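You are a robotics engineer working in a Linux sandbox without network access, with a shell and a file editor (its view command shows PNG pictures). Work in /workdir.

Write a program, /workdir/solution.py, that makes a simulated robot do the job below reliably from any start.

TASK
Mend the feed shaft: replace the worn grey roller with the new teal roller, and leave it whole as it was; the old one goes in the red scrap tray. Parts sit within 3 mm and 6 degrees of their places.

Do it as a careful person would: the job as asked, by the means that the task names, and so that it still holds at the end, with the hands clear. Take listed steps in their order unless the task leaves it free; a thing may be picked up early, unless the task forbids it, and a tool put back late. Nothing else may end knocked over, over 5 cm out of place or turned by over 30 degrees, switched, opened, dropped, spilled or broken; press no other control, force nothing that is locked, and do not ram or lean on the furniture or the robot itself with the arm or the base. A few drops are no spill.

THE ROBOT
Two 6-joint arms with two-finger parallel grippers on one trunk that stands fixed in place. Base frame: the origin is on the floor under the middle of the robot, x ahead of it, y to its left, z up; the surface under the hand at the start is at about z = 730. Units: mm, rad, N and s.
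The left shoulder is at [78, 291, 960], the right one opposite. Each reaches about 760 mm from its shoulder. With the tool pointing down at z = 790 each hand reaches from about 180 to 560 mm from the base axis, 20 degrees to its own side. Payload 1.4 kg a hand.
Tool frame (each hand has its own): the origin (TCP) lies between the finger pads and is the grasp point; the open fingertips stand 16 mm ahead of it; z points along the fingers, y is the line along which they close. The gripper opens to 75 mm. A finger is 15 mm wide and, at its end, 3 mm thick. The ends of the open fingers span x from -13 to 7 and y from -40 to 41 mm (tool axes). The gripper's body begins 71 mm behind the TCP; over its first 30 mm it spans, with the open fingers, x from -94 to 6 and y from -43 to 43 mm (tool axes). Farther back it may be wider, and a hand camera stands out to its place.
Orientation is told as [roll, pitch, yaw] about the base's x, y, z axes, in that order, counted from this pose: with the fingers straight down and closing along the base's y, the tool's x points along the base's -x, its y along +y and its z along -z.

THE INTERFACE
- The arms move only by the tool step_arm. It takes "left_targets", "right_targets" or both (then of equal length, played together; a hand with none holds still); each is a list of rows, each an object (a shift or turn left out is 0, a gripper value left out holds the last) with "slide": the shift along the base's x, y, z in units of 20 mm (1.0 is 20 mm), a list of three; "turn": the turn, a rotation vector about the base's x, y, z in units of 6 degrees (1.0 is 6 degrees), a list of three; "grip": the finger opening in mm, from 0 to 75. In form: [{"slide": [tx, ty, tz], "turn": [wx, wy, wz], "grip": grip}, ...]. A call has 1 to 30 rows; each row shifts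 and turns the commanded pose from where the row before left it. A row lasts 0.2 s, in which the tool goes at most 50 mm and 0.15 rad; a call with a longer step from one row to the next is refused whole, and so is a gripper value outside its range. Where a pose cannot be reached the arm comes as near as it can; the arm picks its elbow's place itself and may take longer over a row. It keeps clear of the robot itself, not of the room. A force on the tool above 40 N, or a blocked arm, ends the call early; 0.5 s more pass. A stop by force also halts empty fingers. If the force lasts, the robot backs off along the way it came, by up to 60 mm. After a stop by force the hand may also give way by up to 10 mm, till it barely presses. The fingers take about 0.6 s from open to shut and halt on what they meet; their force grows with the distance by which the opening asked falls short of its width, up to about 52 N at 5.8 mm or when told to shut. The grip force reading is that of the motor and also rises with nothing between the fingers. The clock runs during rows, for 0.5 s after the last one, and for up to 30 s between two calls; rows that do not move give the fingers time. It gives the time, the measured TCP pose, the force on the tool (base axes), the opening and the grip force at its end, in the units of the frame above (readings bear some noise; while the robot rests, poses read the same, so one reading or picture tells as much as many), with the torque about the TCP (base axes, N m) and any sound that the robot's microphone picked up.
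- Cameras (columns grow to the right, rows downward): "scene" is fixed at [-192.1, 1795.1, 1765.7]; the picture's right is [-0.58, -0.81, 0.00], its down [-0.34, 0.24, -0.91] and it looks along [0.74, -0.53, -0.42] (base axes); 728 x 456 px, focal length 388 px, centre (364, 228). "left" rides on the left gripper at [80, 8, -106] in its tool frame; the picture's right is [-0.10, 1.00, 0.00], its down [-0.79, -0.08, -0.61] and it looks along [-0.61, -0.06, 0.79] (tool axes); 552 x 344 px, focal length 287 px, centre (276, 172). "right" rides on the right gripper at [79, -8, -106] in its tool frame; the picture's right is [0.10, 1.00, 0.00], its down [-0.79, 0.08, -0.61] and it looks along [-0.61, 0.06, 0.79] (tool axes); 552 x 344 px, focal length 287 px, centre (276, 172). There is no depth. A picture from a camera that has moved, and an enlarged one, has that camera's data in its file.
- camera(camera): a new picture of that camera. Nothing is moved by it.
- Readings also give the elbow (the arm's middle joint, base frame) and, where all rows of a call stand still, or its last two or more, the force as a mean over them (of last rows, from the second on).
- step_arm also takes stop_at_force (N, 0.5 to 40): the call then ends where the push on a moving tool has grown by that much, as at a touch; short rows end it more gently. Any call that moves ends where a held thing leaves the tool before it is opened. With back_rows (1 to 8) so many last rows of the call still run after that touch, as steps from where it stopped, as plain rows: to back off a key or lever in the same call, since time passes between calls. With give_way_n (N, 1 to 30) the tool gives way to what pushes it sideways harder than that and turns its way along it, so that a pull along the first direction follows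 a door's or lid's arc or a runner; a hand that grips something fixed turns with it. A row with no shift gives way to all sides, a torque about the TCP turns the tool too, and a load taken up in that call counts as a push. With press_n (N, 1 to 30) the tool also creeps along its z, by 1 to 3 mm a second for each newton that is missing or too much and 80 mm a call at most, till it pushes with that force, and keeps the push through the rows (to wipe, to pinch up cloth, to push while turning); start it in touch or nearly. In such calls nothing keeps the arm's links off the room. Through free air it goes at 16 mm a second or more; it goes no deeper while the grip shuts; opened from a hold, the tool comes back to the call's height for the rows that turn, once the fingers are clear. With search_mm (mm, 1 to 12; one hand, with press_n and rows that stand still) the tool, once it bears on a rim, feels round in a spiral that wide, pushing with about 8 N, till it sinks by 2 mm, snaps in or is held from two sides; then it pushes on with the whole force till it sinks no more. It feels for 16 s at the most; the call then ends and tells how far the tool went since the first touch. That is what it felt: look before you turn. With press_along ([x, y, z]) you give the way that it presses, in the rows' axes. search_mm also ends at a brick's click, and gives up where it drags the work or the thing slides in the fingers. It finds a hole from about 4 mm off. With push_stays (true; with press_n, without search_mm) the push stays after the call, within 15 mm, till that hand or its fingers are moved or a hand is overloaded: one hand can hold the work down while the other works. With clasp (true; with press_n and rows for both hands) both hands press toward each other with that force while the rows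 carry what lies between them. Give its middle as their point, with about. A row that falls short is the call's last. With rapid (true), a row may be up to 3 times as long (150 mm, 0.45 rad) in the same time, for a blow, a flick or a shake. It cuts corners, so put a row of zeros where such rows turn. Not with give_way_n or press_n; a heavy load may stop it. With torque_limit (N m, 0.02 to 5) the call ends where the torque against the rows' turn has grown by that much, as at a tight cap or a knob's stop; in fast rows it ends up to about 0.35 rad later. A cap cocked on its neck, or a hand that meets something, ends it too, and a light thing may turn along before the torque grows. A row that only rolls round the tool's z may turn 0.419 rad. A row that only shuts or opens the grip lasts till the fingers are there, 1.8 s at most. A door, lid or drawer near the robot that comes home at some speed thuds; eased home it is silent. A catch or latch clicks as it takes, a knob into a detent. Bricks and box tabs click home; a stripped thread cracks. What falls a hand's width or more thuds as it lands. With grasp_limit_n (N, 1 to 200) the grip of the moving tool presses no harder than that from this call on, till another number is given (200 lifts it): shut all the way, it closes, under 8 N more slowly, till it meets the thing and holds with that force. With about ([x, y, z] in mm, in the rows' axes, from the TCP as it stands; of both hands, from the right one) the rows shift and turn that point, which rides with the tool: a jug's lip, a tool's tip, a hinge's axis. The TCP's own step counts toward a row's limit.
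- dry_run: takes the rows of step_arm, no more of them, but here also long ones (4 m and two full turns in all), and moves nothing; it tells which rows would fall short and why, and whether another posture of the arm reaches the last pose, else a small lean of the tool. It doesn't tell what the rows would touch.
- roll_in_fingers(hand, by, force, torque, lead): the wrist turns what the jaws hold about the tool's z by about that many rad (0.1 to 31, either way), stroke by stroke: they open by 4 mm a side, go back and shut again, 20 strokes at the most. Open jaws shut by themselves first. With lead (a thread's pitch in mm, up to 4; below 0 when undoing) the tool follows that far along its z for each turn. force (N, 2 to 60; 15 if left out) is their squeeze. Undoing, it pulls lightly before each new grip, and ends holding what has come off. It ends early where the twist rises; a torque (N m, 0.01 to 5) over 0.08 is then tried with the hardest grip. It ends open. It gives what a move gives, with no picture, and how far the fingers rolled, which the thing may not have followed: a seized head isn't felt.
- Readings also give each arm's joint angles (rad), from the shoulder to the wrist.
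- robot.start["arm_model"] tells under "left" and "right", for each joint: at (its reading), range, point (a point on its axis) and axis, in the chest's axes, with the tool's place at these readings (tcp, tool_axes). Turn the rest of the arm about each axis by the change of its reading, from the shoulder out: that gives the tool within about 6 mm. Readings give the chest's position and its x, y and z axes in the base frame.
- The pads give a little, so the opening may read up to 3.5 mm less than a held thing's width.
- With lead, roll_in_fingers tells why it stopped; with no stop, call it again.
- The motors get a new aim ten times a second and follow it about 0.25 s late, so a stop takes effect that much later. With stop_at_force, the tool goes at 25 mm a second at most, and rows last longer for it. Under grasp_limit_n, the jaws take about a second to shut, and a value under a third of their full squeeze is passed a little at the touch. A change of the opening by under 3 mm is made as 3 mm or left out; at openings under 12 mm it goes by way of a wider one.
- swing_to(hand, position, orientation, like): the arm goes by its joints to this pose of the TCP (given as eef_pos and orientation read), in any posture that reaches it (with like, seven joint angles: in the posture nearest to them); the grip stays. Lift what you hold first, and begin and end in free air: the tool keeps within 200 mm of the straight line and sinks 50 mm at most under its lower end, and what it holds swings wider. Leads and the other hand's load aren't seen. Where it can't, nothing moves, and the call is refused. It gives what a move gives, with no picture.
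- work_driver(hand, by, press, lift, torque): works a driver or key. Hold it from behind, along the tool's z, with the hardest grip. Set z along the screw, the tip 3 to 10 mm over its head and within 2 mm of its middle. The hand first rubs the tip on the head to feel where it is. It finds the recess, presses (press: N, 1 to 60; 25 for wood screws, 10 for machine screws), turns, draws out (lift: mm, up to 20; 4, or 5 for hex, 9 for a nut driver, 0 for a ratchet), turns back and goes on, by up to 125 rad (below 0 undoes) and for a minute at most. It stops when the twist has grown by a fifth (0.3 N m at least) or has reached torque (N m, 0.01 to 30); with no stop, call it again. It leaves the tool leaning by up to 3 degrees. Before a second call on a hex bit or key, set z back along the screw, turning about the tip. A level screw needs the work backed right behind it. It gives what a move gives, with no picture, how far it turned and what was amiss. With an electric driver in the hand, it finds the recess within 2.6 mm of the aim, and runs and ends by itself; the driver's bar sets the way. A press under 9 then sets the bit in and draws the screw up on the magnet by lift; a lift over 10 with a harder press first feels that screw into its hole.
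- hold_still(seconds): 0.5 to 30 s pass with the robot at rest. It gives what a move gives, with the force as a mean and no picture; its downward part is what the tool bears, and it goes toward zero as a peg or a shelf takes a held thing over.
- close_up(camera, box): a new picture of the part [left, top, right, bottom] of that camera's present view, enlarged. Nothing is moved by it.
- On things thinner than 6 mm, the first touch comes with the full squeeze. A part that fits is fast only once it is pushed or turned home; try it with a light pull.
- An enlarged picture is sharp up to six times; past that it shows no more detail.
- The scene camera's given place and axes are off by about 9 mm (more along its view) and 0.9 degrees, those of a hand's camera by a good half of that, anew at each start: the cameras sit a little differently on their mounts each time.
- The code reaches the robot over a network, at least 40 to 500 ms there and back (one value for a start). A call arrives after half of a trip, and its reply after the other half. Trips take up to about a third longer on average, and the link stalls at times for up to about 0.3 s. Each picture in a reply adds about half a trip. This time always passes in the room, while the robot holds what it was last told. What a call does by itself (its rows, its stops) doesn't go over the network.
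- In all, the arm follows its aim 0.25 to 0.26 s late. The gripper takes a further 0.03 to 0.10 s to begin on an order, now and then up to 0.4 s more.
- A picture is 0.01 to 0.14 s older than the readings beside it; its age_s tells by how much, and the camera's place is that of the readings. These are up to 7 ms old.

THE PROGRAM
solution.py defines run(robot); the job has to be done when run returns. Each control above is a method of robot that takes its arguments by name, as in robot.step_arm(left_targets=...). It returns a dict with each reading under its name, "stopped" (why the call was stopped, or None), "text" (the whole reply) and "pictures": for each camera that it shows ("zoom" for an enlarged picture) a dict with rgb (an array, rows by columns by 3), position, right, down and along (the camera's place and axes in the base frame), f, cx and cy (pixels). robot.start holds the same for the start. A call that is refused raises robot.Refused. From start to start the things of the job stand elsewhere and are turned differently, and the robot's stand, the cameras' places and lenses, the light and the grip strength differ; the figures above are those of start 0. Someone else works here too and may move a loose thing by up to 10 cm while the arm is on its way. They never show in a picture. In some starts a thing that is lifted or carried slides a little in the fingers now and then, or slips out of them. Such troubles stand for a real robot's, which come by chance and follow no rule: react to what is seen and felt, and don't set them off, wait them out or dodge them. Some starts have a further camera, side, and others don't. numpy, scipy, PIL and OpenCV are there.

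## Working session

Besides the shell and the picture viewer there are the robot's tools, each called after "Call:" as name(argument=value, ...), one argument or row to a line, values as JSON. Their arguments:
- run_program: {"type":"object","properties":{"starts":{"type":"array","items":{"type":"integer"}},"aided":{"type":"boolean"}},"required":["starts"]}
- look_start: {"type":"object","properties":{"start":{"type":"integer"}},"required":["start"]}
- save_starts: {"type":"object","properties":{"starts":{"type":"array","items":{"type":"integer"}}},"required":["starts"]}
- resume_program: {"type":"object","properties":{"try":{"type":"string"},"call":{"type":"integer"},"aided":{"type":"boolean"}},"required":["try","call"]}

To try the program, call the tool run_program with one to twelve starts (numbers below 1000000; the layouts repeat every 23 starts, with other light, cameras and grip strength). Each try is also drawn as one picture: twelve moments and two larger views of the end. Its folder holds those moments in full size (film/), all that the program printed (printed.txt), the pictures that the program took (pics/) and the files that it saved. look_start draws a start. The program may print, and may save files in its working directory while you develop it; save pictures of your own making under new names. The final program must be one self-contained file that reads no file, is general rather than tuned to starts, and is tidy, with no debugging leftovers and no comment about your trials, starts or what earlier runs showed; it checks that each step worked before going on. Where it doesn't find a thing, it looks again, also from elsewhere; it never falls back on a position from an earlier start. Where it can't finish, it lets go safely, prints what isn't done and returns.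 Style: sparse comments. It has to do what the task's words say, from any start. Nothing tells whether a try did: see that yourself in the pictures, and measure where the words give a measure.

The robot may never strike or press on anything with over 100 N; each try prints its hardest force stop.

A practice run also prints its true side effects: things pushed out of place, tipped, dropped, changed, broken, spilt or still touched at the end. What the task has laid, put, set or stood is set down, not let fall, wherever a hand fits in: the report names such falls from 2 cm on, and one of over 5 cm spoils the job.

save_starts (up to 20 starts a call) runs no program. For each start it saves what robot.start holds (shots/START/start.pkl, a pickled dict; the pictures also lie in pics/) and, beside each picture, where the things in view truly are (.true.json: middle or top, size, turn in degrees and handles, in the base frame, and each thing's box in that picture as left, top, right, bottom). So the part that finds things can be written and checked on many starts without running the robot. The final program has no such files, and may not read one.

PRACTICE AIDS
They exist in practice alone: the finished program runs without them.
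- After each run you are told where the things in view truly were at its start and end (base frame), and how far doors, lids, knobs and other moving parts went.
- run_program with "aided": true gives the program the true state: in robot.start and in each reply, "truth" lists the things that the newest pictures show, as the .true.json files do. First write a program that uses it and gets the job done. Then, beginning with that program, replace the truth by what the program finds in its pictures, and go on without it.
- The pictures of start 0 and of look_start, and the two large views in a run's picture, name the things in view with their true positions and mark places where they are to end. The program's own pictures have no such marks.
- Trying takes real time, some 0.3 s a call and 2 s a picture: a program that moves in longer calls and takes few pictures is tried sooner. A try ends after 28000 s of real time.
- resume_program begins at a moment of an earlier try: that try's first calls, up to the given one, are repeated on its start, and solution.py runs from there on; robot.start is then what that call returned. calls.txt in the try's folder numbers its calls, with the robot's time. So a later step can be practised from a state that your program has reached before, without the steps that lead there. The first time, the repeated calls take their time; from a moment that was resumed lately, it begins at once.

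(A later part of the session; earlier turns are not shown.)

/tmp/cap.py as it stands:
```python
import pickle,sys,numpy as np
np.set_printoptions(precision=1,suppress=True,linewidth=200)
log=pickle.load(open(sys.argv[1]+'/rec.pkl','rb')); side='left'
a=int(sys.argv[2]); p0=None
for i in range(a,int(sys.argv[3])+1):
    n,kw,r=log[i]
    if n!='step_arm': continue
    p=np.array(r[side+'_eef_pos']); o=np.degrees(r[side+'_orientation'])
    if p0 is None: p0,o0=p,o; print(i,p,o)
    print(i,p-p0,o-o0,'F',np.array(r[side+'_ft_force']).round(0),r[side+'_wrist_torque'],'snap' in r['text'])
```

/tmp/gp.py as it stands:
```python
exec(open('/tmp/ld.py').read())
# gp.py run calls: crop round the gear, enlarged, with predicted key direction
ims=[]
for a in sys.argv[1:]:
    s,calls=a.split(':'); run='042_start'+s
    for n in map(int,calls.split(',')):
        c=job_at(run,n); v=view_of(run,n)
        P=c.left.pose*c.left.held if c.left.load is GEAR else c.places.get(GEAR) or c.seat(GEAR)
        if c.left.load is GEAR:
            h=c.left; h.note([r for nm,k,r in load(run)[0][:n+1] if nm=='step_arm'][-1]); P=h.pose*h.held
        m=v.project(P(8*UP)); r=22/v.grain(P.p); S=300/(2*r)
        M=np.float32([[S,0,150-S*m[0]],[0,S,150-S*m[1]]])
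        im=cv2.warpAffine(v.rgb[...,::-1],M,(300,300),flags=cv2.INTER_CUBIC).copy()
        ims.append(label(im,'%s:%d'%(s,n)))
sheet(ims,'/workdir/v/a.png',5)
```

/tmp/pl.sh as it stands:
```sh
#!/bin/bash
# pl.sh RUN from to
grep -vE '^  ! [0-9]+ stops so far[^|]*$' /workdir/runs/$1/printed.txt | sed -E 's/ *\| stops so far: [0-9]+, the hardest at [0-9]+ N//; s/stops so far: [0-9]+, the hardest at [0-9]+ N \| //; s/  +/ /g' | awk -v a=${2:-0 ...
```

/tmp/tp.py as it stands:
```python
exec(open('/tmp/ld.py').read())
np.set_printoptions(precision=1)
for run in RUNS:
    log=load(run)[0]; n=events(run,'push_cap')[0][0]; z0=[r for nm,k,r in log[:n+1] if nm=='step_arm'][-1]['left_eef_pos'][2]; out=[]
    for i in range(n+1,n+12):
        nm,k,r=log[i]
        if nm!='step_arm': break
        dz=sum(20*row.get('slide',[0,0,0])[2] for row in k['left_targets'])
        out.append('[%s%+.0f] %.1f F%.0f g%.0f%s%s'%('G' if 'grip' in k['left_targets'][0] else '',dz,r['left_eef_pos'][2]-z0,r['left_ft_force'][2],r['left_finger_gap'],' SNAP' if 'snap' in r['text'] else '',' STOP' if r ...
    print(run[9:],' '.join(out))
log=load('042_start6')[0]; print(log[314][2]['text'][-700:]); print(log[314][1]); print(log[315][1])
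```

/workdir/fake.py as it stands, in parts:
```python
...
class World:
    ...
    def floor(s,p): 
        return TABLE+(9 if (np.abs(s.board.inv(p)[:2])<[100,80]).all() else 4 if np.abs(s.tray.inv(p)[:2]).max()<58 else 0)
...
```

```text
[368]    gauge  <[ -0.1  -0.4 117.3] tilt [ 0.5 -0.5] yaw 0> q [0.67 0.75 0.67] F [ 2. -0.  6.] gap 15.8
[368]    threaded True  q [0.67 0.75 0.67] F [ 2. -0.  6.] gap 15.8
[368] push_cap L <[456.7  72.1 867.7] tilt [ 17.3 -23. ] z-0.86 yaw -52> 24
  ! 374 heard: snap 
[379]    sight_stand   q [0.67] F [ 2. -2. -1.] gap 35.6
[379]    seated True  q [0.73]
[379] check
[385]    find_stand  <[461.   66.9 730.4] tilt [0.1 0.4] yaw 166> [517.85 274.71 734.  ] 5 q [0.92 0.9 ]
[387]    find_tray  [517.57 274.18 734.  ] q [] F [ 3. -0.  1.] gap 35.6
[400] undone [] setbacks 1
[400] cpu 55 MB 336

start 29: the program ran to its end; ended at 1693 s after 641 calls; force stops 0; side effects: fs worn on the floor; fs worn was dropped, not set down; picture: runs/043_start29/film.png
truly, at the start (base frame, mm): feed shaft stand middle [513.0, 86.0, 792.0], turned -44.0 degrees; new teal roller middle [388.0, -211.0, 754.0], turned -142.0 degrees; shaft spacer middle [513.0, 86.0, 798.0], turned -44.0 degrees; feed roller middle [513.0, 86.0, 819.0], turned -44.0 degrees; drive gear middle [513.0, 86.0, 839.0], turned -44.0 degrees; retaining cap middle [513.0, 86.0, 854.0], turned -44.0 degrees; worn grey roller middle [515.0, 89.0, 775.0], turned -44.0 degrees; scrap top [440.0, 284.0, 734.0], turned -126.0 degrees; red scrap tray middle [440.0, 284.0, 746.0], turned -126.0 degrees; roller board middle [426.0, -188.0, 734.0], turned -72.0 degrees
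truly, at the end (base frame, mm): feed shaft stand middle [513.0, 86.0, 792.0], turned -44.0 degrees; bronze bush middle [513.0, 87.0, 755.0], turned -44.0 degrees; new teal roller middle [388.0, -211.0, 754.0], turned -142.0 degrees; shaft spacer middle [484.0, -11.0, 738.0], turned -45.0 degrees; feed roller middle [529.0, 181.0, 743.0], turned -21.0 degrees; drive gear middle [430.0, 115.0, 737.0], turned -41.0 degrees; retaining cap middle [429.0, 32.0, 737.0], turned -45.0 degrees; scrap top [440.0, 284.0, 734.0], turned -126.0 degrees; red scrap tray middle [440.0, 284.0, 746.0], turned -126.0 degrees; roller board middle [426.0, -188.0, 734.0], turned -72.0 degrees
tilt [0.3 0.1] yaw -135> [431.29 292.84 734.  ] 0 q [0.98 1.   0.22]
[432] find grey
[436]    inspect False [380.61 221.33 749.  ] q [0.25 0.07 0.16]
[454]    inspect False [407. 213. 747.] q [0.23 0.32 0.18]
[458]    inspect False [356. 252. 747.] q [0.22 0.23 0.23]
[467]    inspect False [590.  78. 747.] q [0.17 0.15 0.1 ]
[472]    inspect False [344. 375. 747.] q [0.1  0.08 0.07]
[476]    inspect False [587. 138. 747.] q [0.16 0.17 0.16]
Setback: the worn grey roller wasn't found
[476] recover
[485]    seated False  q [0.2]
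[485]    find_stand  <[506.2  97.4 730.1] tilt [ 0.2 -0. ] yaw -135> [431.29 292.84 734.  ] 0 q [0.99 0.98 0.2 ]
[485] find grey
[489]    inspect False [380.61 221.33 749.  ] q [0.16 0.1  0.11]
[507]    inspect False [446.  63. 747.] q [0.12 0.17 0.11]
[511]    inspect False [326. 315. 747.] q [0.24 0.2  0.18]
[515]    inspect False [410. 405. 747.] q [0.17 0.11 0.14]
[519]    inspect False [383. 423. 747.] q [0.06 0.07 0.06]
[526]    inspect False [584.  27. 747.] q [0.17 0.15 0.16]
Setback: the worn grey roller wasn't found
[526] recover
[536]    seated False  q [0.2]
[536]    find_stand  <[505.8  96.3 730.4] tilt [0.2 0. ] yaw -135> [431.29 292.84 734.  ] 0 q [0.99 0.98 0.2 ]
[536] find grey
[540]    inspect False [380.61 221.33 749.  ] q [0.17 0.1  0.11]
[558]    inspect False [431. 390. 747.] q [0.19 0.12 0.1 ]
[562]    inspect False [509. 219. 747.] q [0.19 0.14 0.16]
[569]    inspect False [599.   6. 747.] q [0.08 0.13 0.05]
[574]    inspect False [308. 264. 747.] q [0.07 0.13 0.09]
[578]    inspect False [488.  27. 747.] q [0.16 0.12 0.12]
Setback: the worn grey roller wasn't found
[578] recover
[587]    seated False  q [0.16]
[587]    find_stand  <[505.3  97.1 730.2] tilt [0.2 0. ] yaw -135> [431.29 292.84 734.  ] 0 q [0.98 0.95 0.16]
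[587] find grey
[591]    inspect False [380.61 221.33 749.  ] q [0.25 0.06 0.15]
[609]    inspect False [440. 198. 747.] q [0.19 0.16 0.13]
[616]    inspect False [593.  51. 747.] q [0.14 0.14 0.13]
[621]    inspect False [347. 180. 747.] q [0.06 0.03 0.04]
[625]    inspect False [359. 399. 747.] q [0.23 0.03 0.1 ]
[629]    inspect False [395. 354. 747.] q [0.26 0.29 0.23]
Setback: the worn grey roller wasn't found
[629] recover
[638]    seated False  q [0.2]
[638]    find_stand  <[506.5  97.4 730.9] tilt [0.2 0.2] yaw -135> [431.29 292.84 734.  ] 0 q [0.95 0.98 0.2 ]
[638] find grey
[641] END Done() ['work', 'step', 'find', 'inspect', 'two_views', 'look', 'shoot', 'call']
[641] cpu 687 MB 584

start 30: the program ran to its end; ended at 643 s after 372 calls; force stops 0; side effects: none; picture: runs/043_start30/film.png
truly, at the start (base frame, mm): feed shaft stand middle [526.0, 65.0, 792.0], turned -85.0 degrees; new teal roller middle [446.0, -215.0, 754.0], turned 74.0 degrees; worn grey roller middle [530.0, 65.0, 775.0], turned -85.0 degrees; scrap top [453.0, 281.0, 734.0], turned -117.0 degrees; red scrap tray middle [453.0, 281.0, 746.0], turned -117.0 degrees; roller board middle [457.0, -127.0, 734.0], turned -93.0 degrees
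truly, at the end (base frame, mm): feed shaft stand middle [527.0, 65.0, 792.0], turned -85.0 degrees; bronze bush middle [526.0, 65.0, 755.0], turned -80.0 degrees; new teal roller middle [530.0, 66.0, 775.0], turned -79.0 degrees; shaft spacer middle [527.0, 65.0, 798.0], turned -81.0 degrees; feed roller middle [527.0, 65.0, 819.0], turned -88.0 degrees; drive gear middle [527.0, 65.0, 839.0], turned -86.0 degrees; retaining cap middle [527.0, 65.0, 854.0], turned -81.0 degrees; worn grey roller middle [456.0, 282.0, 749.0], turned -71.0 degrees; scrap top [455.0, 281.0, 734.0], turned -117.0 degrees; red scrap tray middle [455.0, 281.0, 746.0], turned -117.0 degrees; roller board middle [457.0, -127.0, 734.0], turned -93.0 degrees
d   q [0.77] F [-0.  0.  2.] gap 75.0
[295]    watch True  q [0.77] F [-0.  0.  2.] gap 75.0
[297]    see_load  <[ 5.  -4.8 18.6] tilt [-20.3  20.3] z-0.87 yaw 135> q [0.8  0.79] F [ 3. -0.  1.] gap 31.8
[300]    gauge  <[ -1.2  -2.3 131.1] tilt [0.3 0.5] yaw 0> q [0.73 0.77 0.95] F [ 1. -1.  0.] gap 31.8
[304]    gauge  <[ -0.3   0.3 130.5] tilt [0.3 0.1] yaw -0> q [0.72 0.76 0.81] F [1. 0. 1.] gap 31.8
[305]    feel_down  <[  0.2  -0.4 119. ] tilt [0.4 0. ] yaw -0> q [] F [0. 0. 2.] gap 31.8
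  ! 306 the left tool went since the first touch: [0.4, 0.0, -0.1] 
[306]    feel_down  <[ -0.4   0.4 101.7] tilt [0.4 0.1] yaw 0> q [] F [-2.  1.  9.] gap 31.8
[306]    threaded True  q [] F [-2.  1.  9.] gap 31.8
[309]    sight_stand   q [0.58] F [ 4. -2. -0.] gap 51.9
[309]    seated True  q [0.82]
[309] pick L cap G(yaw -220 pitch 30)
[313]    sight True <[437.1  78.2 731.3] tilt [-0. -0.] yaw -170> q [0.85] F [-0. -1.  1.] gap 36.9
[321]    close_on   q [] F [ 2. -2.  1.] gap 15.9
[323]    see_load  <[ 4.7 -4.  18.9] tilt [-22.   18.5] z-0.87 yaw 140> q [0.97 1.  ] F [-0. -1. -2.] gap 15.9
[323] put_on L
[327]    sight_stand   q [0.77] F [ 0. -1.  2.] gap 75.0
[327]    watch True  q [0.77] F [ 0. -1.  2.] gap 75.0
[329]    see_load  <[ 4.9 -4.  19.3] tilt [-22.   18.5] z-0.87 yaw 140> q [0.97 0.99] F [-3.  1.  0.] gap 15.9
[332]    gauge  <[ -2.2   1.  130.6] tilt [0.2 0.1] yaw 0> q [0.62 0.73 0.88] F [1. 1. 1.] gap 15.9
[336]    gauge  <[ -0.2   0.2 127.2] tilt [0.  0.3] yaw -0> q [0.64 0.73 0.9 ] F [ 1. -1.  0.] gap 15.9
[337]    feel_down  <[  0.6   0.2 118. ] tilt [0.  0.3] yaw -0> q [] F [0. 1. 2.] gap 15.9
  ! 338 the left tool went since the first touch: [0.1, 0.0, 0.1] 
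[338]    feel_down  <[ -0.5   0.3 117.5] tilt [0.3 0.1] yaw -1> q [] F [-3.  2.  6.] gap 15.9
[339]    see_load  <[ 4.5 -3.5 19. ] tilt [-22.   18.5] z-0.87 yaw 140> q [0.9  0.85] F [-3.  2.  6.] gap 15.9
[341]    gauge  <[ -0.1  -0.1 117.2] tilt [0.3 0.1] yaw -1> q [0.65 0.76 0.84] F [-3.  2.  6.] gap 15.9
[341]    threaded True  q [0.65 0.76 0.84] F [-3.  2.  6.] gap 15.9
[341] push_cap L <[515.6  54.5 867.9] tilt [ 22.6 -17.6] z-0.87 yaw -37> 24
  ! 346 heard: snap 
[351]    sight_stand   q [0.61] F [ 4. -1.  0.] gap 36.0
[351]    seated True  q [0.82]
[351] check
[357]    find_stand  <[521.1  50.4 731.3] tilt [-0.1  0.3] yaw -178> [455.24 272.37 734.  ] 5 q [0.87 0.94]
[359]    find_tray  [455.22 272.2  734.  ] q [] F [2. 0. 1.] gap 36.0
[372] undone [] setbacks 0
[372] cpu 44 MB 307

start 33: the program ran to its end; ended at 623 s after 357 calls; force stops 0; side effects: none; picture: runs/043_start33/film.png
truly, at the start (base frame, mm): feed shaft stand middle [547.0, 94.0, 792.0], turned -133.0 degrees; new teal roller middle [529.0, -225.0, 754.0], turned -28.0 degrees; shaft spacer middle [547.0, 94.0, 798.0], turned -133.0 degrees; feed roller middle [547.0, 94.0, 819.0], turned -133.0 degrees; drive gear middle [547.0, 94.0, 839.0], turned -133.0 degrees; retaining cap middle [547.0, 94.0, 854.0], turned -133.0 degrees; worn grey roller middle [549.0, 91.0, 775.0], turned -133.0 degrees; scrap top [498.0, 243.0, 734.0], turned -87.0 degrees; red scrap tray middle [498.0, 243.0, 746.0], turned -87.0 degrees; roller board middle [509.0, -136.0, 734.0], turned -82.0 degrees
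truly, at the end (base frame, mm): feed shaft stand middle [547.0, 94.0, 792.0], turned -133.0 degrees; bronze bush middle [547.0, 94.0, 755.0], turned -134.0 degrees; new teal roller middle [550.0, 91.0, 775.0], turned -135.0 degrees; shaft spacer middle [547.0, 94.0, 798.0], turned -135.0 degrees; feed roller middle [547.0, 94.0, 819.0], turned -134.0 degrees; drive gear middle [547.0, 94.0, 839.0], turned -134.0 degrees; retaining cap middle [547.0, 94.0, 854.0], turned -134.0 degrees; worn grey roller middle [501.0, 246.0, 749.0], turned -108.0 degrees; scrap top [500.0, 243.0, 734.0], turned -87.0 degrees; red scrap tray middle [500.0, 243.0, 746.0], turned -87.0 degrees; roller board middle [510.0, -136.0, 734.0], turned -82.0 degrees
aw -0> q [] F [-0.  1.  1.] gap 31.8
[284]    threaded False  q [] F [-0.  1.  1.] gap 31.8
[286]    see_load  <[ 7.8  1.8 18.9] tilt [-27.7  -7.4] z-0.87 yaw -165> q [0.82 0.82] F [ 0. -1. -1.] gap 31.8
[289]    gauge  <[  2.1   1.5 126.9] tilt [-0.4 -0.2] yaw -0> q [0.86 0.87 0.74] F [ 3. -1.  0.] gap 31.8
[293]    gauge  <[  0.4   0.5 131.4] tilt [-0.1  0. ] yaw 0> q [0.84 0.85 0.71] F [-1.  0.  2.] gap 31.8
[294]    feel_down  <[ -0.1   0.1 117.2] tilt [0. 0.] yaw 0> q [] F [-0.  1.  1.] gap 31.8
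  ! 295 the left tool went since the first touch: [0.2, -0.1, 0.0] 
[295]    feel_down  <[ -0.5   0.3 100.8] tilt [-0.1  0.5] yaw -0> q [] F [-7.  3.  8.] gap 31.8
[295]    threaded True  q [] F [-7.  3.  8.] gap 31.8
[298]    sight_stand   q [0.74] F [ 4. -2. -0.] gap 52.1
[298]    seated True  q [0.83]
[298] pick L cap G(yaw -170 pitch 30)
[302]    sight True <[456.3 121.7 732.3] tilt [-0. -0.] yaw 146> q [0.85] F [-0.  0.  2.] gap 37.1
[308]    close_on   q [] F [-0.  0.  2.] gap 15.7
[310]    see_load  <[ 6.2  1.  20.1] tilt [-28.3  -5. ] z-0.86 yaw -170> q [0.99 0.99] F [ 2. -0. -2.] gap 15.7
[310] put_on L
[314]    sight_stand   q [0.89] F [0. 0. 2.] gap 74.9
[314]    watch True  q [0.89] F [0. 0. 2.] gap 74.9
[316]    see_load  <[ 6.   0.7 19.5] tilt [-28.3  -5. ] z-0.86 yaw -170> q [1. 1.] F [-4.  2. -2.] gap 15.7
[319]    gauge  <[  1.2   0.4 128.9] tilt [0.  0.1] yaw 0> q [0.8  0.82 0.88] F [-0.  0.  1.] gap 15.7
[323]    gauge  <[  0.1  -0.1 129.3] tilt [0.  0.1] yaw 0> q [0.81 0.83 0.88] F [0. 1. 1.] gap 15.7
[324]    feel_down  <[  0.2   0.6 118.5] tilt [0. 0.] yaw 0> q [] F [-4.  3.  2.] gap 15.7
  ! 325 the left tool went since the first touch: [0.1, -0.1, 0.0] 
[325]    feel_down  <[  0.5  -1.5 118. ] tilt [0.3 0.1] yaw 0> q [] F [-6.  2.  4.] gap 15.7
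[326]    see_load  <[ 6.3  0.9 19.9] tilt [-28.3  -5. ] z-0.86 yaw -170> q [0.92 0.97] F [-6.  2.  4.] gap 15.7
[328]    gauge  <[ -0.4   0.2 117.5] tilt [0.3 0.1] yaw 0> q [0.8  0.83 0.76] F [-6.  2.  4.] gap 15.7
[328]    threaded True  q [0.8  0.83 0.76] F [-6.  2.  4.] gap 15.7
[328] push_cap L <[535.6 100.4 868.6] tilt [ 23.8 -16. ] z-0.87 yaw -34> 24
  ! 331 heard: snap 
[336]    sight_stand   q [0.79] F [ 3. -1. -0.] gap 35.7
[336]    seated True  q [0.75]
[336] check
[342]    find_stand  <[540.8  96.4 731. ] tilt [0.3 0. ] yaw 136> [490.07 246.22 734.  ] 5 q [0.92 0.92]
[344]    find_tray  [489.91 245.76 734.  ] q [] F [ 0. -1.  0.] gap 35.7
[357] undone [] setbacks 0
[357] cpu 45 MB 322

start 34: the program ran to its end; ended at 867 s after 480 calls; force stops 0; side effects: none; picture: runs/043_start34/film.png
truly, at the start (base frame, mm): feed shaft stand middle [464.0, 1.0, 792.0], turned -98.0 degrees; new teal roller middle [399.0, -255.0, 754.0], turned -8.0 degrees; shaft spacer middle [464.0, 1.0, 798.0], turned -98.0 degrees; feed roller middle [464.0, 1.0, 819.0], turned -98.0 degrees; drive gear middle [464.0, 1.0, 839.0], turned -98.0 degrees; retaining cap middle [464.0, 1.0, 854.0], turned -98.0 degrees; worn grey roller middle [467.0, 0.0, 775.0], turned -98.0 degrees; scrap top [396.0, 152.0, 734.0], turned -112.0 degrees; red scrap tray middle [396.0, 152.0, 746.0], turned -112.0 degrees; roller board middle [383.0, -231.0, 734.0], turned -76.0 degrees; feed shaft leaflet middle [670.0, -49.0, 863.0], turned -83.0 degrees
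truly, at the end (base frame, mm): feed shaft stand middle [464.0, 1.0, 792.0], turned -98.0 degrees; new teal roller middle [468.0, 0.0, 775.0], turned -98.0 degrees; shaft spacer middle [464.0, 1.0, 798.0], turned -94.0 degrees; feed roller middle [464.0, 1.0, 819.0], turned -85.0 degrees; drive gear middle [464.0, 1.0, 839.0], turned -98.0 degrees; retaining cap middle [464.0, 1.0, 854.0], turned -99.0 degrees; worn grey roller middle [403.0, 155.0, 749.0], turned -90.0 degrees; scrap top [398.0, 152.0, 734.0], turned -112.0 degrees; roller board middle [383.0, -231.0, 734.0], turned -76.0 degrees; red scrap tray middle [398.0, 152.0, 746.0], turned -112.0 degrees
  <[  3.9  -2.3 128.3] tilt [-0.3  0.2] yaw -0> q [0.91 0.85 0.37] F [ 2. -3. -1.] gap 32.0
[412]    gauge  <[  0.7   0.8 130.5] tilt [ 0.2 -0.2] yaw -0> q [0.92 0.82 0.52] F [0. 1. 1.] gap 32.0
[413]    feel_down  <[ -0.    0.3 116.5] tilt [ 0.2 -0. ] yaw -0> q [] F [0. 0. 1.] gap 32.0
  ! 414 the left tool went since the first touch: [0.2, 0.0, -0.1] 
[414]    feel_down  <[ -0.7   0.  101.2] tilt [0.5 0.3] yaw -0> q [] F [-6.  5.  8.] gap 32.0
[414]    threaded True  q [] F [-6.  5.  8.] gap 32.0
[417]    sight_stand   q [0.65] F [ 3. -3. -0.] gap 52.0
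[417]    seated True  q [0.92]
[417] pick L cap G(yaw -200 pitch 30)
[421]    sight True <[374.5 -48.7 732.7] tilt [-0.  0.] yaw 162> q [0.75] F [1. 0. 1.] gap 37.0
[425]    close_on   q [] F [-2.  2.  2.] gap 15.9
[427]    see_load  <[ 6.4 -2.2 19.5] tilt [-26.8   9.7] z-0.87 yaw 160> q [1. 1.] F [ 2. -3. -1.] gap 15.9
[427] put_on L
[431]    sight_stand   q [0.83] F [-0.  0.  2.] gap 74.8
[431]    watch True  q [0.83] F [-0.  0.  2.] gap 74.8
[433]    see_load  <[ 6.3 -2.3 19.3] tilt [-26.8   9.7] z-0.87 yaw 160> q [1. 1.] F [-1. -0.  1.] gap 15.9
[436]    gauge  <[  1.7   0.6 130.1] tilt [-0.1 -0.2] yaw -0> q [0.86 0.81 0.9 ] F [ 0. -1.  0.] gap 15.9
[440]    gauge  <[  1.2   1.3 128.5] tilt [-0.  -0.2] yaw 0> q [0.83 0.81 0.9 ] F [ 1. -0.  2.] gap 15.9
[444]    gauge  <[  0.5   1.7 128.3] tilt [-0.  -0.2] yaw 0> q [0.88 0.79 0.9 ] F [-0.  1.  2.] gap 15.9
[448]    gauge  <[  0.4  -0.1 127.9] tilt [-0.  -0.2] yaw 0> q [0.87 0.81 0.87] F [-0.  0.  0.] gap 15.9
[449]    feel_down  <[ -0.    0.1 118. ] tilt [ 0.1 -0.3] yaw 0> q [] F [-4.  1.  3.] gap 15.9
  ! 450 the left tool went since the first touch: [0.0, -0.1, 0.0] 
[450]    feel_down  <[ -0.2   0.4 117.4] tilt [ 0.4 -0.4] yaw 1> q [] F [-3.  2.  6.] gap 15.9
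[451]    see_load  <[ 6.1 -2.1 19.7] tilt [-26.8   9.7] z-0.87 yaw 160> q [0.9 0.9] F [-3.  2.  6.] gap 15.9
[453]    gauge  <[ -0.5   0.2 116.9] tilt [ 0.4 -0.4] yaw 1> q [0.88 0.85 0.84] F [-3.  2.  6.] gap 15.9
[453]    threaded True  q [0.88 0.85 0.84] F [-3.  2.  6.] gap 15.9
[453] push_cap L <[453.3   0.6 867.9] tilt [ 24.7 -13.9] z-0.87 yaw -29> 24
  ! 454 heard: snap 
[459]    sight_stand   q [0.76] F [ 3. -2. -1.] gap 35.9
[459]    seated True  q [0.65]
[459] check
[465]    find_stand  <[458.9  -5.  731.4] tilt [0.2 0.6] yaw 170> [393.87 148.15 734.  ] 5 q [0.89 0.93]
[467]    find_tray  [392.86 145.24 734.  ] q [] F [ 3. -2.  1.] gap 35.9
[480] undone [] setbacks 2
[480] cpu 70 MB 321

start 35: the program ran to its end; ended at 649 s after 386 calls; force stops 0; side effects: none; picture: runs/043_start35/film.png
truly, at the start (base frame, mm): feed shaft stand middle [472.0, -76.0, 792.0], turned -124.0 degrees; new teal roller middle [545.0, -277.0, 752.0], turned -154.0 degrees; shaft spacer middle [472.0, -76.0, 798.0], turned -124.0 degrees; feed roller middle [472.0, -76.0, 819.0], turned -124.0 degrees; drive gear middle [472.0, -76.0, 839.0], turned -124.0 degrees; retaining cap middle [472.0, -76.0, 854.0], turned -124.0 degrees; worn grey roller middle [475.0, -78.0, 775.0], turned -124.0 degrees; scrap top [465.0, 127.0, 734.0], turned -94.0 degrees; roller board middle [447.0, -287.0, 734.0], turned -63.0 degrees; red scrap tray middle [465.0, 127.0, 746.0], turned -94.0 degrees
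truly, at the end (base frame, mm): feed shaft stand middle [473.0, -77.0, 792.0], turned -124.0 degrees; bronze bush middle [473.0, -77.0, 755.0], turned -123.0 degrees; new teal roller middle [476.0, -79.0, 775.0], turned -122.0 degrees; shaft spacer middle [473.0, -77.0, 798.0], turned -122.0 degrees; feed roller middle [474.0, -77.0, 819.0], turned -117.0 degrees; drive gear middle [473.0, -77.0, 839.0], turned -125.0 degrees; retaining cap middle [473.0, -77.0, 854.0], turned -124.0 degrees; worn grey roller middle [469.0, 127.0, 749.0], turned -101.0 degrees; scrap top [467.0, 126.0, 734.0], turned -94.0 degrees; roller board middle [448.0, -287.0, 734.0], turned -63.0 degrees; red scrap tray middle [467.0, 126.0, 746.0], turned -94.0 degrees
 -0.  2.] gap 74.6
[312]    watch True  q [0.75] F [ 0. -0.  2.] gap 74.6
[314]    see_load  <[ 7.5 -2.3 17.8] tilt [-27.8   7.4] z-0.87 yaw 165> q [0.73 0.73] F [ 3. -2.  1.] gap 31.7
[317]    gauge  <[  2.6  -0.2 133. ] tilt [ 0.2 -0.2] yaw 0> q [0.85 0.72 0.88] F [-2.  2.  1.] gap 31.7
[321]    gauge  <[  0.6   1.  129.8] tilt [-0.2  0.1] yaw -0> q [0.84 0.71 0.87] F [ 2. -1.  1.] gap 31.7
[322]    feel_down  <[  0.    0.5 118.2] tilt [-0.2  0.1] yaw -0> q [] F [0. 0. 1.] gap 31.7
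  ! 323 the left tool went since the first touch: [-0.1, 0.1, -0.1] 
[323]    feel_down  <[  0.   -1.6 102.4] tilt [1.  0.2] yaw -0> q [] F [-1.  2.  4.] gap 31.7
[323]    threaded True  q [] F [-1.  2.  4.] gap 31.7
[326]    sight_stand   q [0.71] F [ 3. -3.  0.] gap 51.7
[326]    seated True  q [0.89]
[326] pick L cap G(yaw -200 pitch 30)
[330]    sight True <[402.  -11.1 731.4] tilt [-0.  0.] yaw 158> q [0.91] F [ 0. -0.  2.] gap 36.9
[336]    close_on   q [] F [-2.  1.  2.] gap 15.6
[338]    see_load  <[ 5.3 -1.8 19.1] tilt [-27.    9.9] z-0.87 yaw 160> q [0.99 0.99] F [-1.  0. -2.] gap 15.6
[338] put_on L
[342]    sight_stand   q [0.75] F [-0. -0.  2.] gap 74.6
[342]    watch True  q [0.75] F [-0. -0.  2.] gap 74.6
[344]    see_load  <[ 5.5 -1.8 19. ] tilt [-27.    9.9] z-0.87 yaw 160> q [1. 1.] F [ 3. -3. -0.] gap 15.6
[347]    gauge  <[  0.7  -0.3 129.7] tilt [-0.2  0.8] yaw 0> q [0.83 0.74 0.9 ] F [ 1. -1.  1.] gap 15.6
[351]    gauge  <[  0.6  -0.8 127.8] tilt [-0.   0.3] yaw 0> q [0.82 0.73 0.9 ] F [ 2. -2.  0.] gap 15.6
[352]    feel_down  <[  0.2   0.  117.5] tilt [0.3 0.1] yaw 0> q [] F [ 2. -3.  7.] gap 15.6
  ! 353 the left tool went since the first touch: [0.0, 0.2, -0.1] 
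[353]    feel_down  <[  0.2   0.  116.9] tilt [ 0.9 -0.3] yaw -0> q [] F [-2.  2.  7.] gap 15.6
[354]    see_load  <[ 5.7 -1.9 19.3] tilt [-27.    9.9] z-0.87 yaw 160> q [0.89 0.89] F [-2.  2.  7.] gap 15.6
[356]    gauge  <[ -0.1  -0.1 117.3] tilt [ 0.9 -0.3] yaw -0> q [0.79 0.72 0.74] F [-2.  2.  7.] gap 15.6
[356]    threaded True  q [0.79 0.72 0.74] F [-2.  2.  7.] gap 15.6
[356] push_cap L <[470.8 -62.3 867.1] tilt [ 16.7 -23.2] z-0.87 yaw -53> 24
  ! 360 heard: snap 
[365]    sight_stand   q [0.76] F [ 3. -4.  0.] gap 35.6
[365]    seated True  q [0.68]
[365] check
[371]    find_stand  <[472.2 -67.8 729.2] tilt [0.4 0.2] yaw 145> [461.32 134.28 734.  ] 5 q [0.92 0.91]
[373]    find_tray  [461.63 133.93 734.  ] q [] F [-0. -0. -0.] gap 35.6
[386] undone [] setbacks 0
[386] cpu 61 MB 343

start 36: the program ran to its end; ended at 790 s after 393 calls; force stops 0; side effects: none; picture: runs/043_start36/film.png
truly, at the start (base frame, mm): feed shaft stand middle [440.0, 51.0, 792.0], turned -12.0 degrees; new teal roller middle [624.0, -154.0, 754.0], turned -153.0 degrees; shaft spacer middle [440.0, 51.0, 798.0], turned -12.0 degrees; feed roller middle [440.0, 51.0, 819.0], turned -12.0 degrees; drive gear middle [440.0, 51.0, 839.0], turned -12.0 degrees; retaining cap middle [440.0, 51.0, 854.0], turned -12.0 degrees; worn grey roller middle [441.0, 55.0, 775.0], turned -12.0 degrees; scrap top [285.0, 161.0, 734.0], turned -50.0 degrees; red scrap tray middle [285.0, 161.0, 746.0], turned -50.0 degrees; roller board middle [601.0, -194.0, 734.0], turned -48.0 degrees
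truly, at the end (base frame, mm): feed shaft stand middle [440.0, 50.0, 792.0], turned -12.0 degrees; bronze bush middle [441.0, 50.0, 755.0], turned -14.0 degrees; new teal roller middle [442.0, 54.0, 775.0], turned -14.0 degrees; shaft spacer middle [441.0, 50.0, 798.0], turned -26.0 degrees; feed roller middle [440.0, 51.0, 819.0], turned -68.0 degrees; drive gear middle [441.0, 50.0, 839.0], turned -12.0 degrees; retaining cap middle [440.0, 50.0, 854.0], turned -12.0 degrees; worn grey roller middle [292.0, 166.0, 749.0], turned -71.0 degrees; scrap top [286.0, 160.0, 734.0], turned -50.0 degrees; red scrap tray middle [286.0, 160.0, 746.0], turned -50.0 degrees; roller board middle [601.0, -194.0, 734.0], turned -48.0 degrees
t_stand   q [0.84] F [-0. -1.  2.] gap 74.7
[320]    watch True  q [0.84] F [-0. -1.  2.] gap 74.7
[322]    see_load  <[-4.9 -5.1 17.5] tilt [20.1 20.4] z-0.87 yaw 45> q [0.84 0.85] F [-4.  3. -1.] gap 31.8
[325]    gauge  <[  0.6   1.6 135.3] tilt [-0.2  0. ] yaw -0> q [0.85 0.84 0.9 ] F [0. 0. 1.] gap 31.8
[329]    gauge  <[  0.6   0.2 128.2] tilt [-0.2 -0.1] yaw -0> q [0.88 0.84 1.  ] F [-0.  0.  2.] gap 31.8
[330]    feel_down  <[  0.5  -0.2 116.1] tilt [-0.  0.] yaw -0> q [] F [-0.  0.  1.] gap 31.8
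  ! 331 the left tool went since the first touch: [-0.1, 0.1, -0.2] 
[331]    feel_down  <[ -0.1  -0.6 101.8] tilt [-0.4 -1.3] yaw -0> q [] F [ 0. -1.  5.] gap 31.8
[331]    threaded True  q [] F [ 0. -1.  5.] gap 31.8
[334]    sight_stand   q [0.79] F [ 2. -2. -1.] gap 51.8
[334]    seated True  q [0.85]
[334] pick L cap G(yaw 50 pitch 30)
[338]    sight True <[366.3 -23.9 731.4] tilt [-0.  0.] yaw -106> q [0.98] F [-1.  0.  2.] gap 36.6
[344]    close_on   q [] F [-0.  2.  2.] gap 15.5
[346]    see_load  <[-3.6 -4.9 20.8] tilt [18.3 21.8] z-0.87 yaw 50> q [1. 1.] F [ 0. -1. -2.] gap 15.5
[346] put_on L
[350]    sight_stand   q [0.84] F [ 0. -1.  1.] gap 74.7
[350]    watch True  q [0.84] F [ 0. -1.  1.] gap 74.7
[352]    see_load  <[-3.7 -4.7 20.5] tilt [18.3 21.8] z-0.87 yaw 50> q [1.   0.99] F [1. 0. 1.] gap 15.5
[355]    gauge  <[  3.    1.4 133.4] tilt [-0.4  0. ] yaw -0> q [0.87 0.83 1.  ] F [ 0. -0.  2.] gap 15.5
[359]    gauge  <[  1.6  -0.5 129.3] tilt [-0.4  0. ] yaw 0> q [0.88 0.84 1.  ] F [-1.  0.  2.] gap 15.5
[360]    feel_down  <[  1.2  -1.4 119.7] tilt [-0.3  0.1] yaw 0> q [] F [-1.  0.  0.] gap 15.5
  ! 361 the left tool went since the first touch: [-0.2, 0.0, 0.0] 
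[361]    feel_down  <[  2.2  -0.7 117.8] tilt [-0.3 -0.7] yaw 1> q [] F [0. 0. 7.] gap 15.5
[362]    see_load  <[-3.9 -4.3 20.7] tilt [18.3 21.8] z-0.87 yaw 50> q [0.9  0.96] F [0. 0. 7.] gap 15.5
[364]    gauge  <[  0.3   0.1 117.1] tilt [-0.3 -0.7] yaw 1> q [0.92 0.81 0.7 ] F [0. 0. 7.] gap 15.5
[364]    threaded True  q [0.92 0.81 0.7 ] F [0. 0. 7.] gap 15.5
[364] push_cap L <[429.8  52.  868.5] tilt [ 17.9 -22.8] z-0.86 yaw -50> 24
  ! 367 heard: snap 
[372]    sight_stand   q [0.83] F [ 3. -3. -0.] gap 35.5
[372]    seated True  q [0.82]
[372] check
[378]    find_stand  <[434.4  47.7 730.6] tilt [0.1 0.4] yaw -103> [280.1  158.09 734.  ] 5 q [0.92 0.93]
[380]    find_tray  [281.16 157.53 734.  ] q [] F [ 2. -2.  1.] gap 35.5
[393] undone [] setbacks 1
[393] cpu 53 MB 503
```

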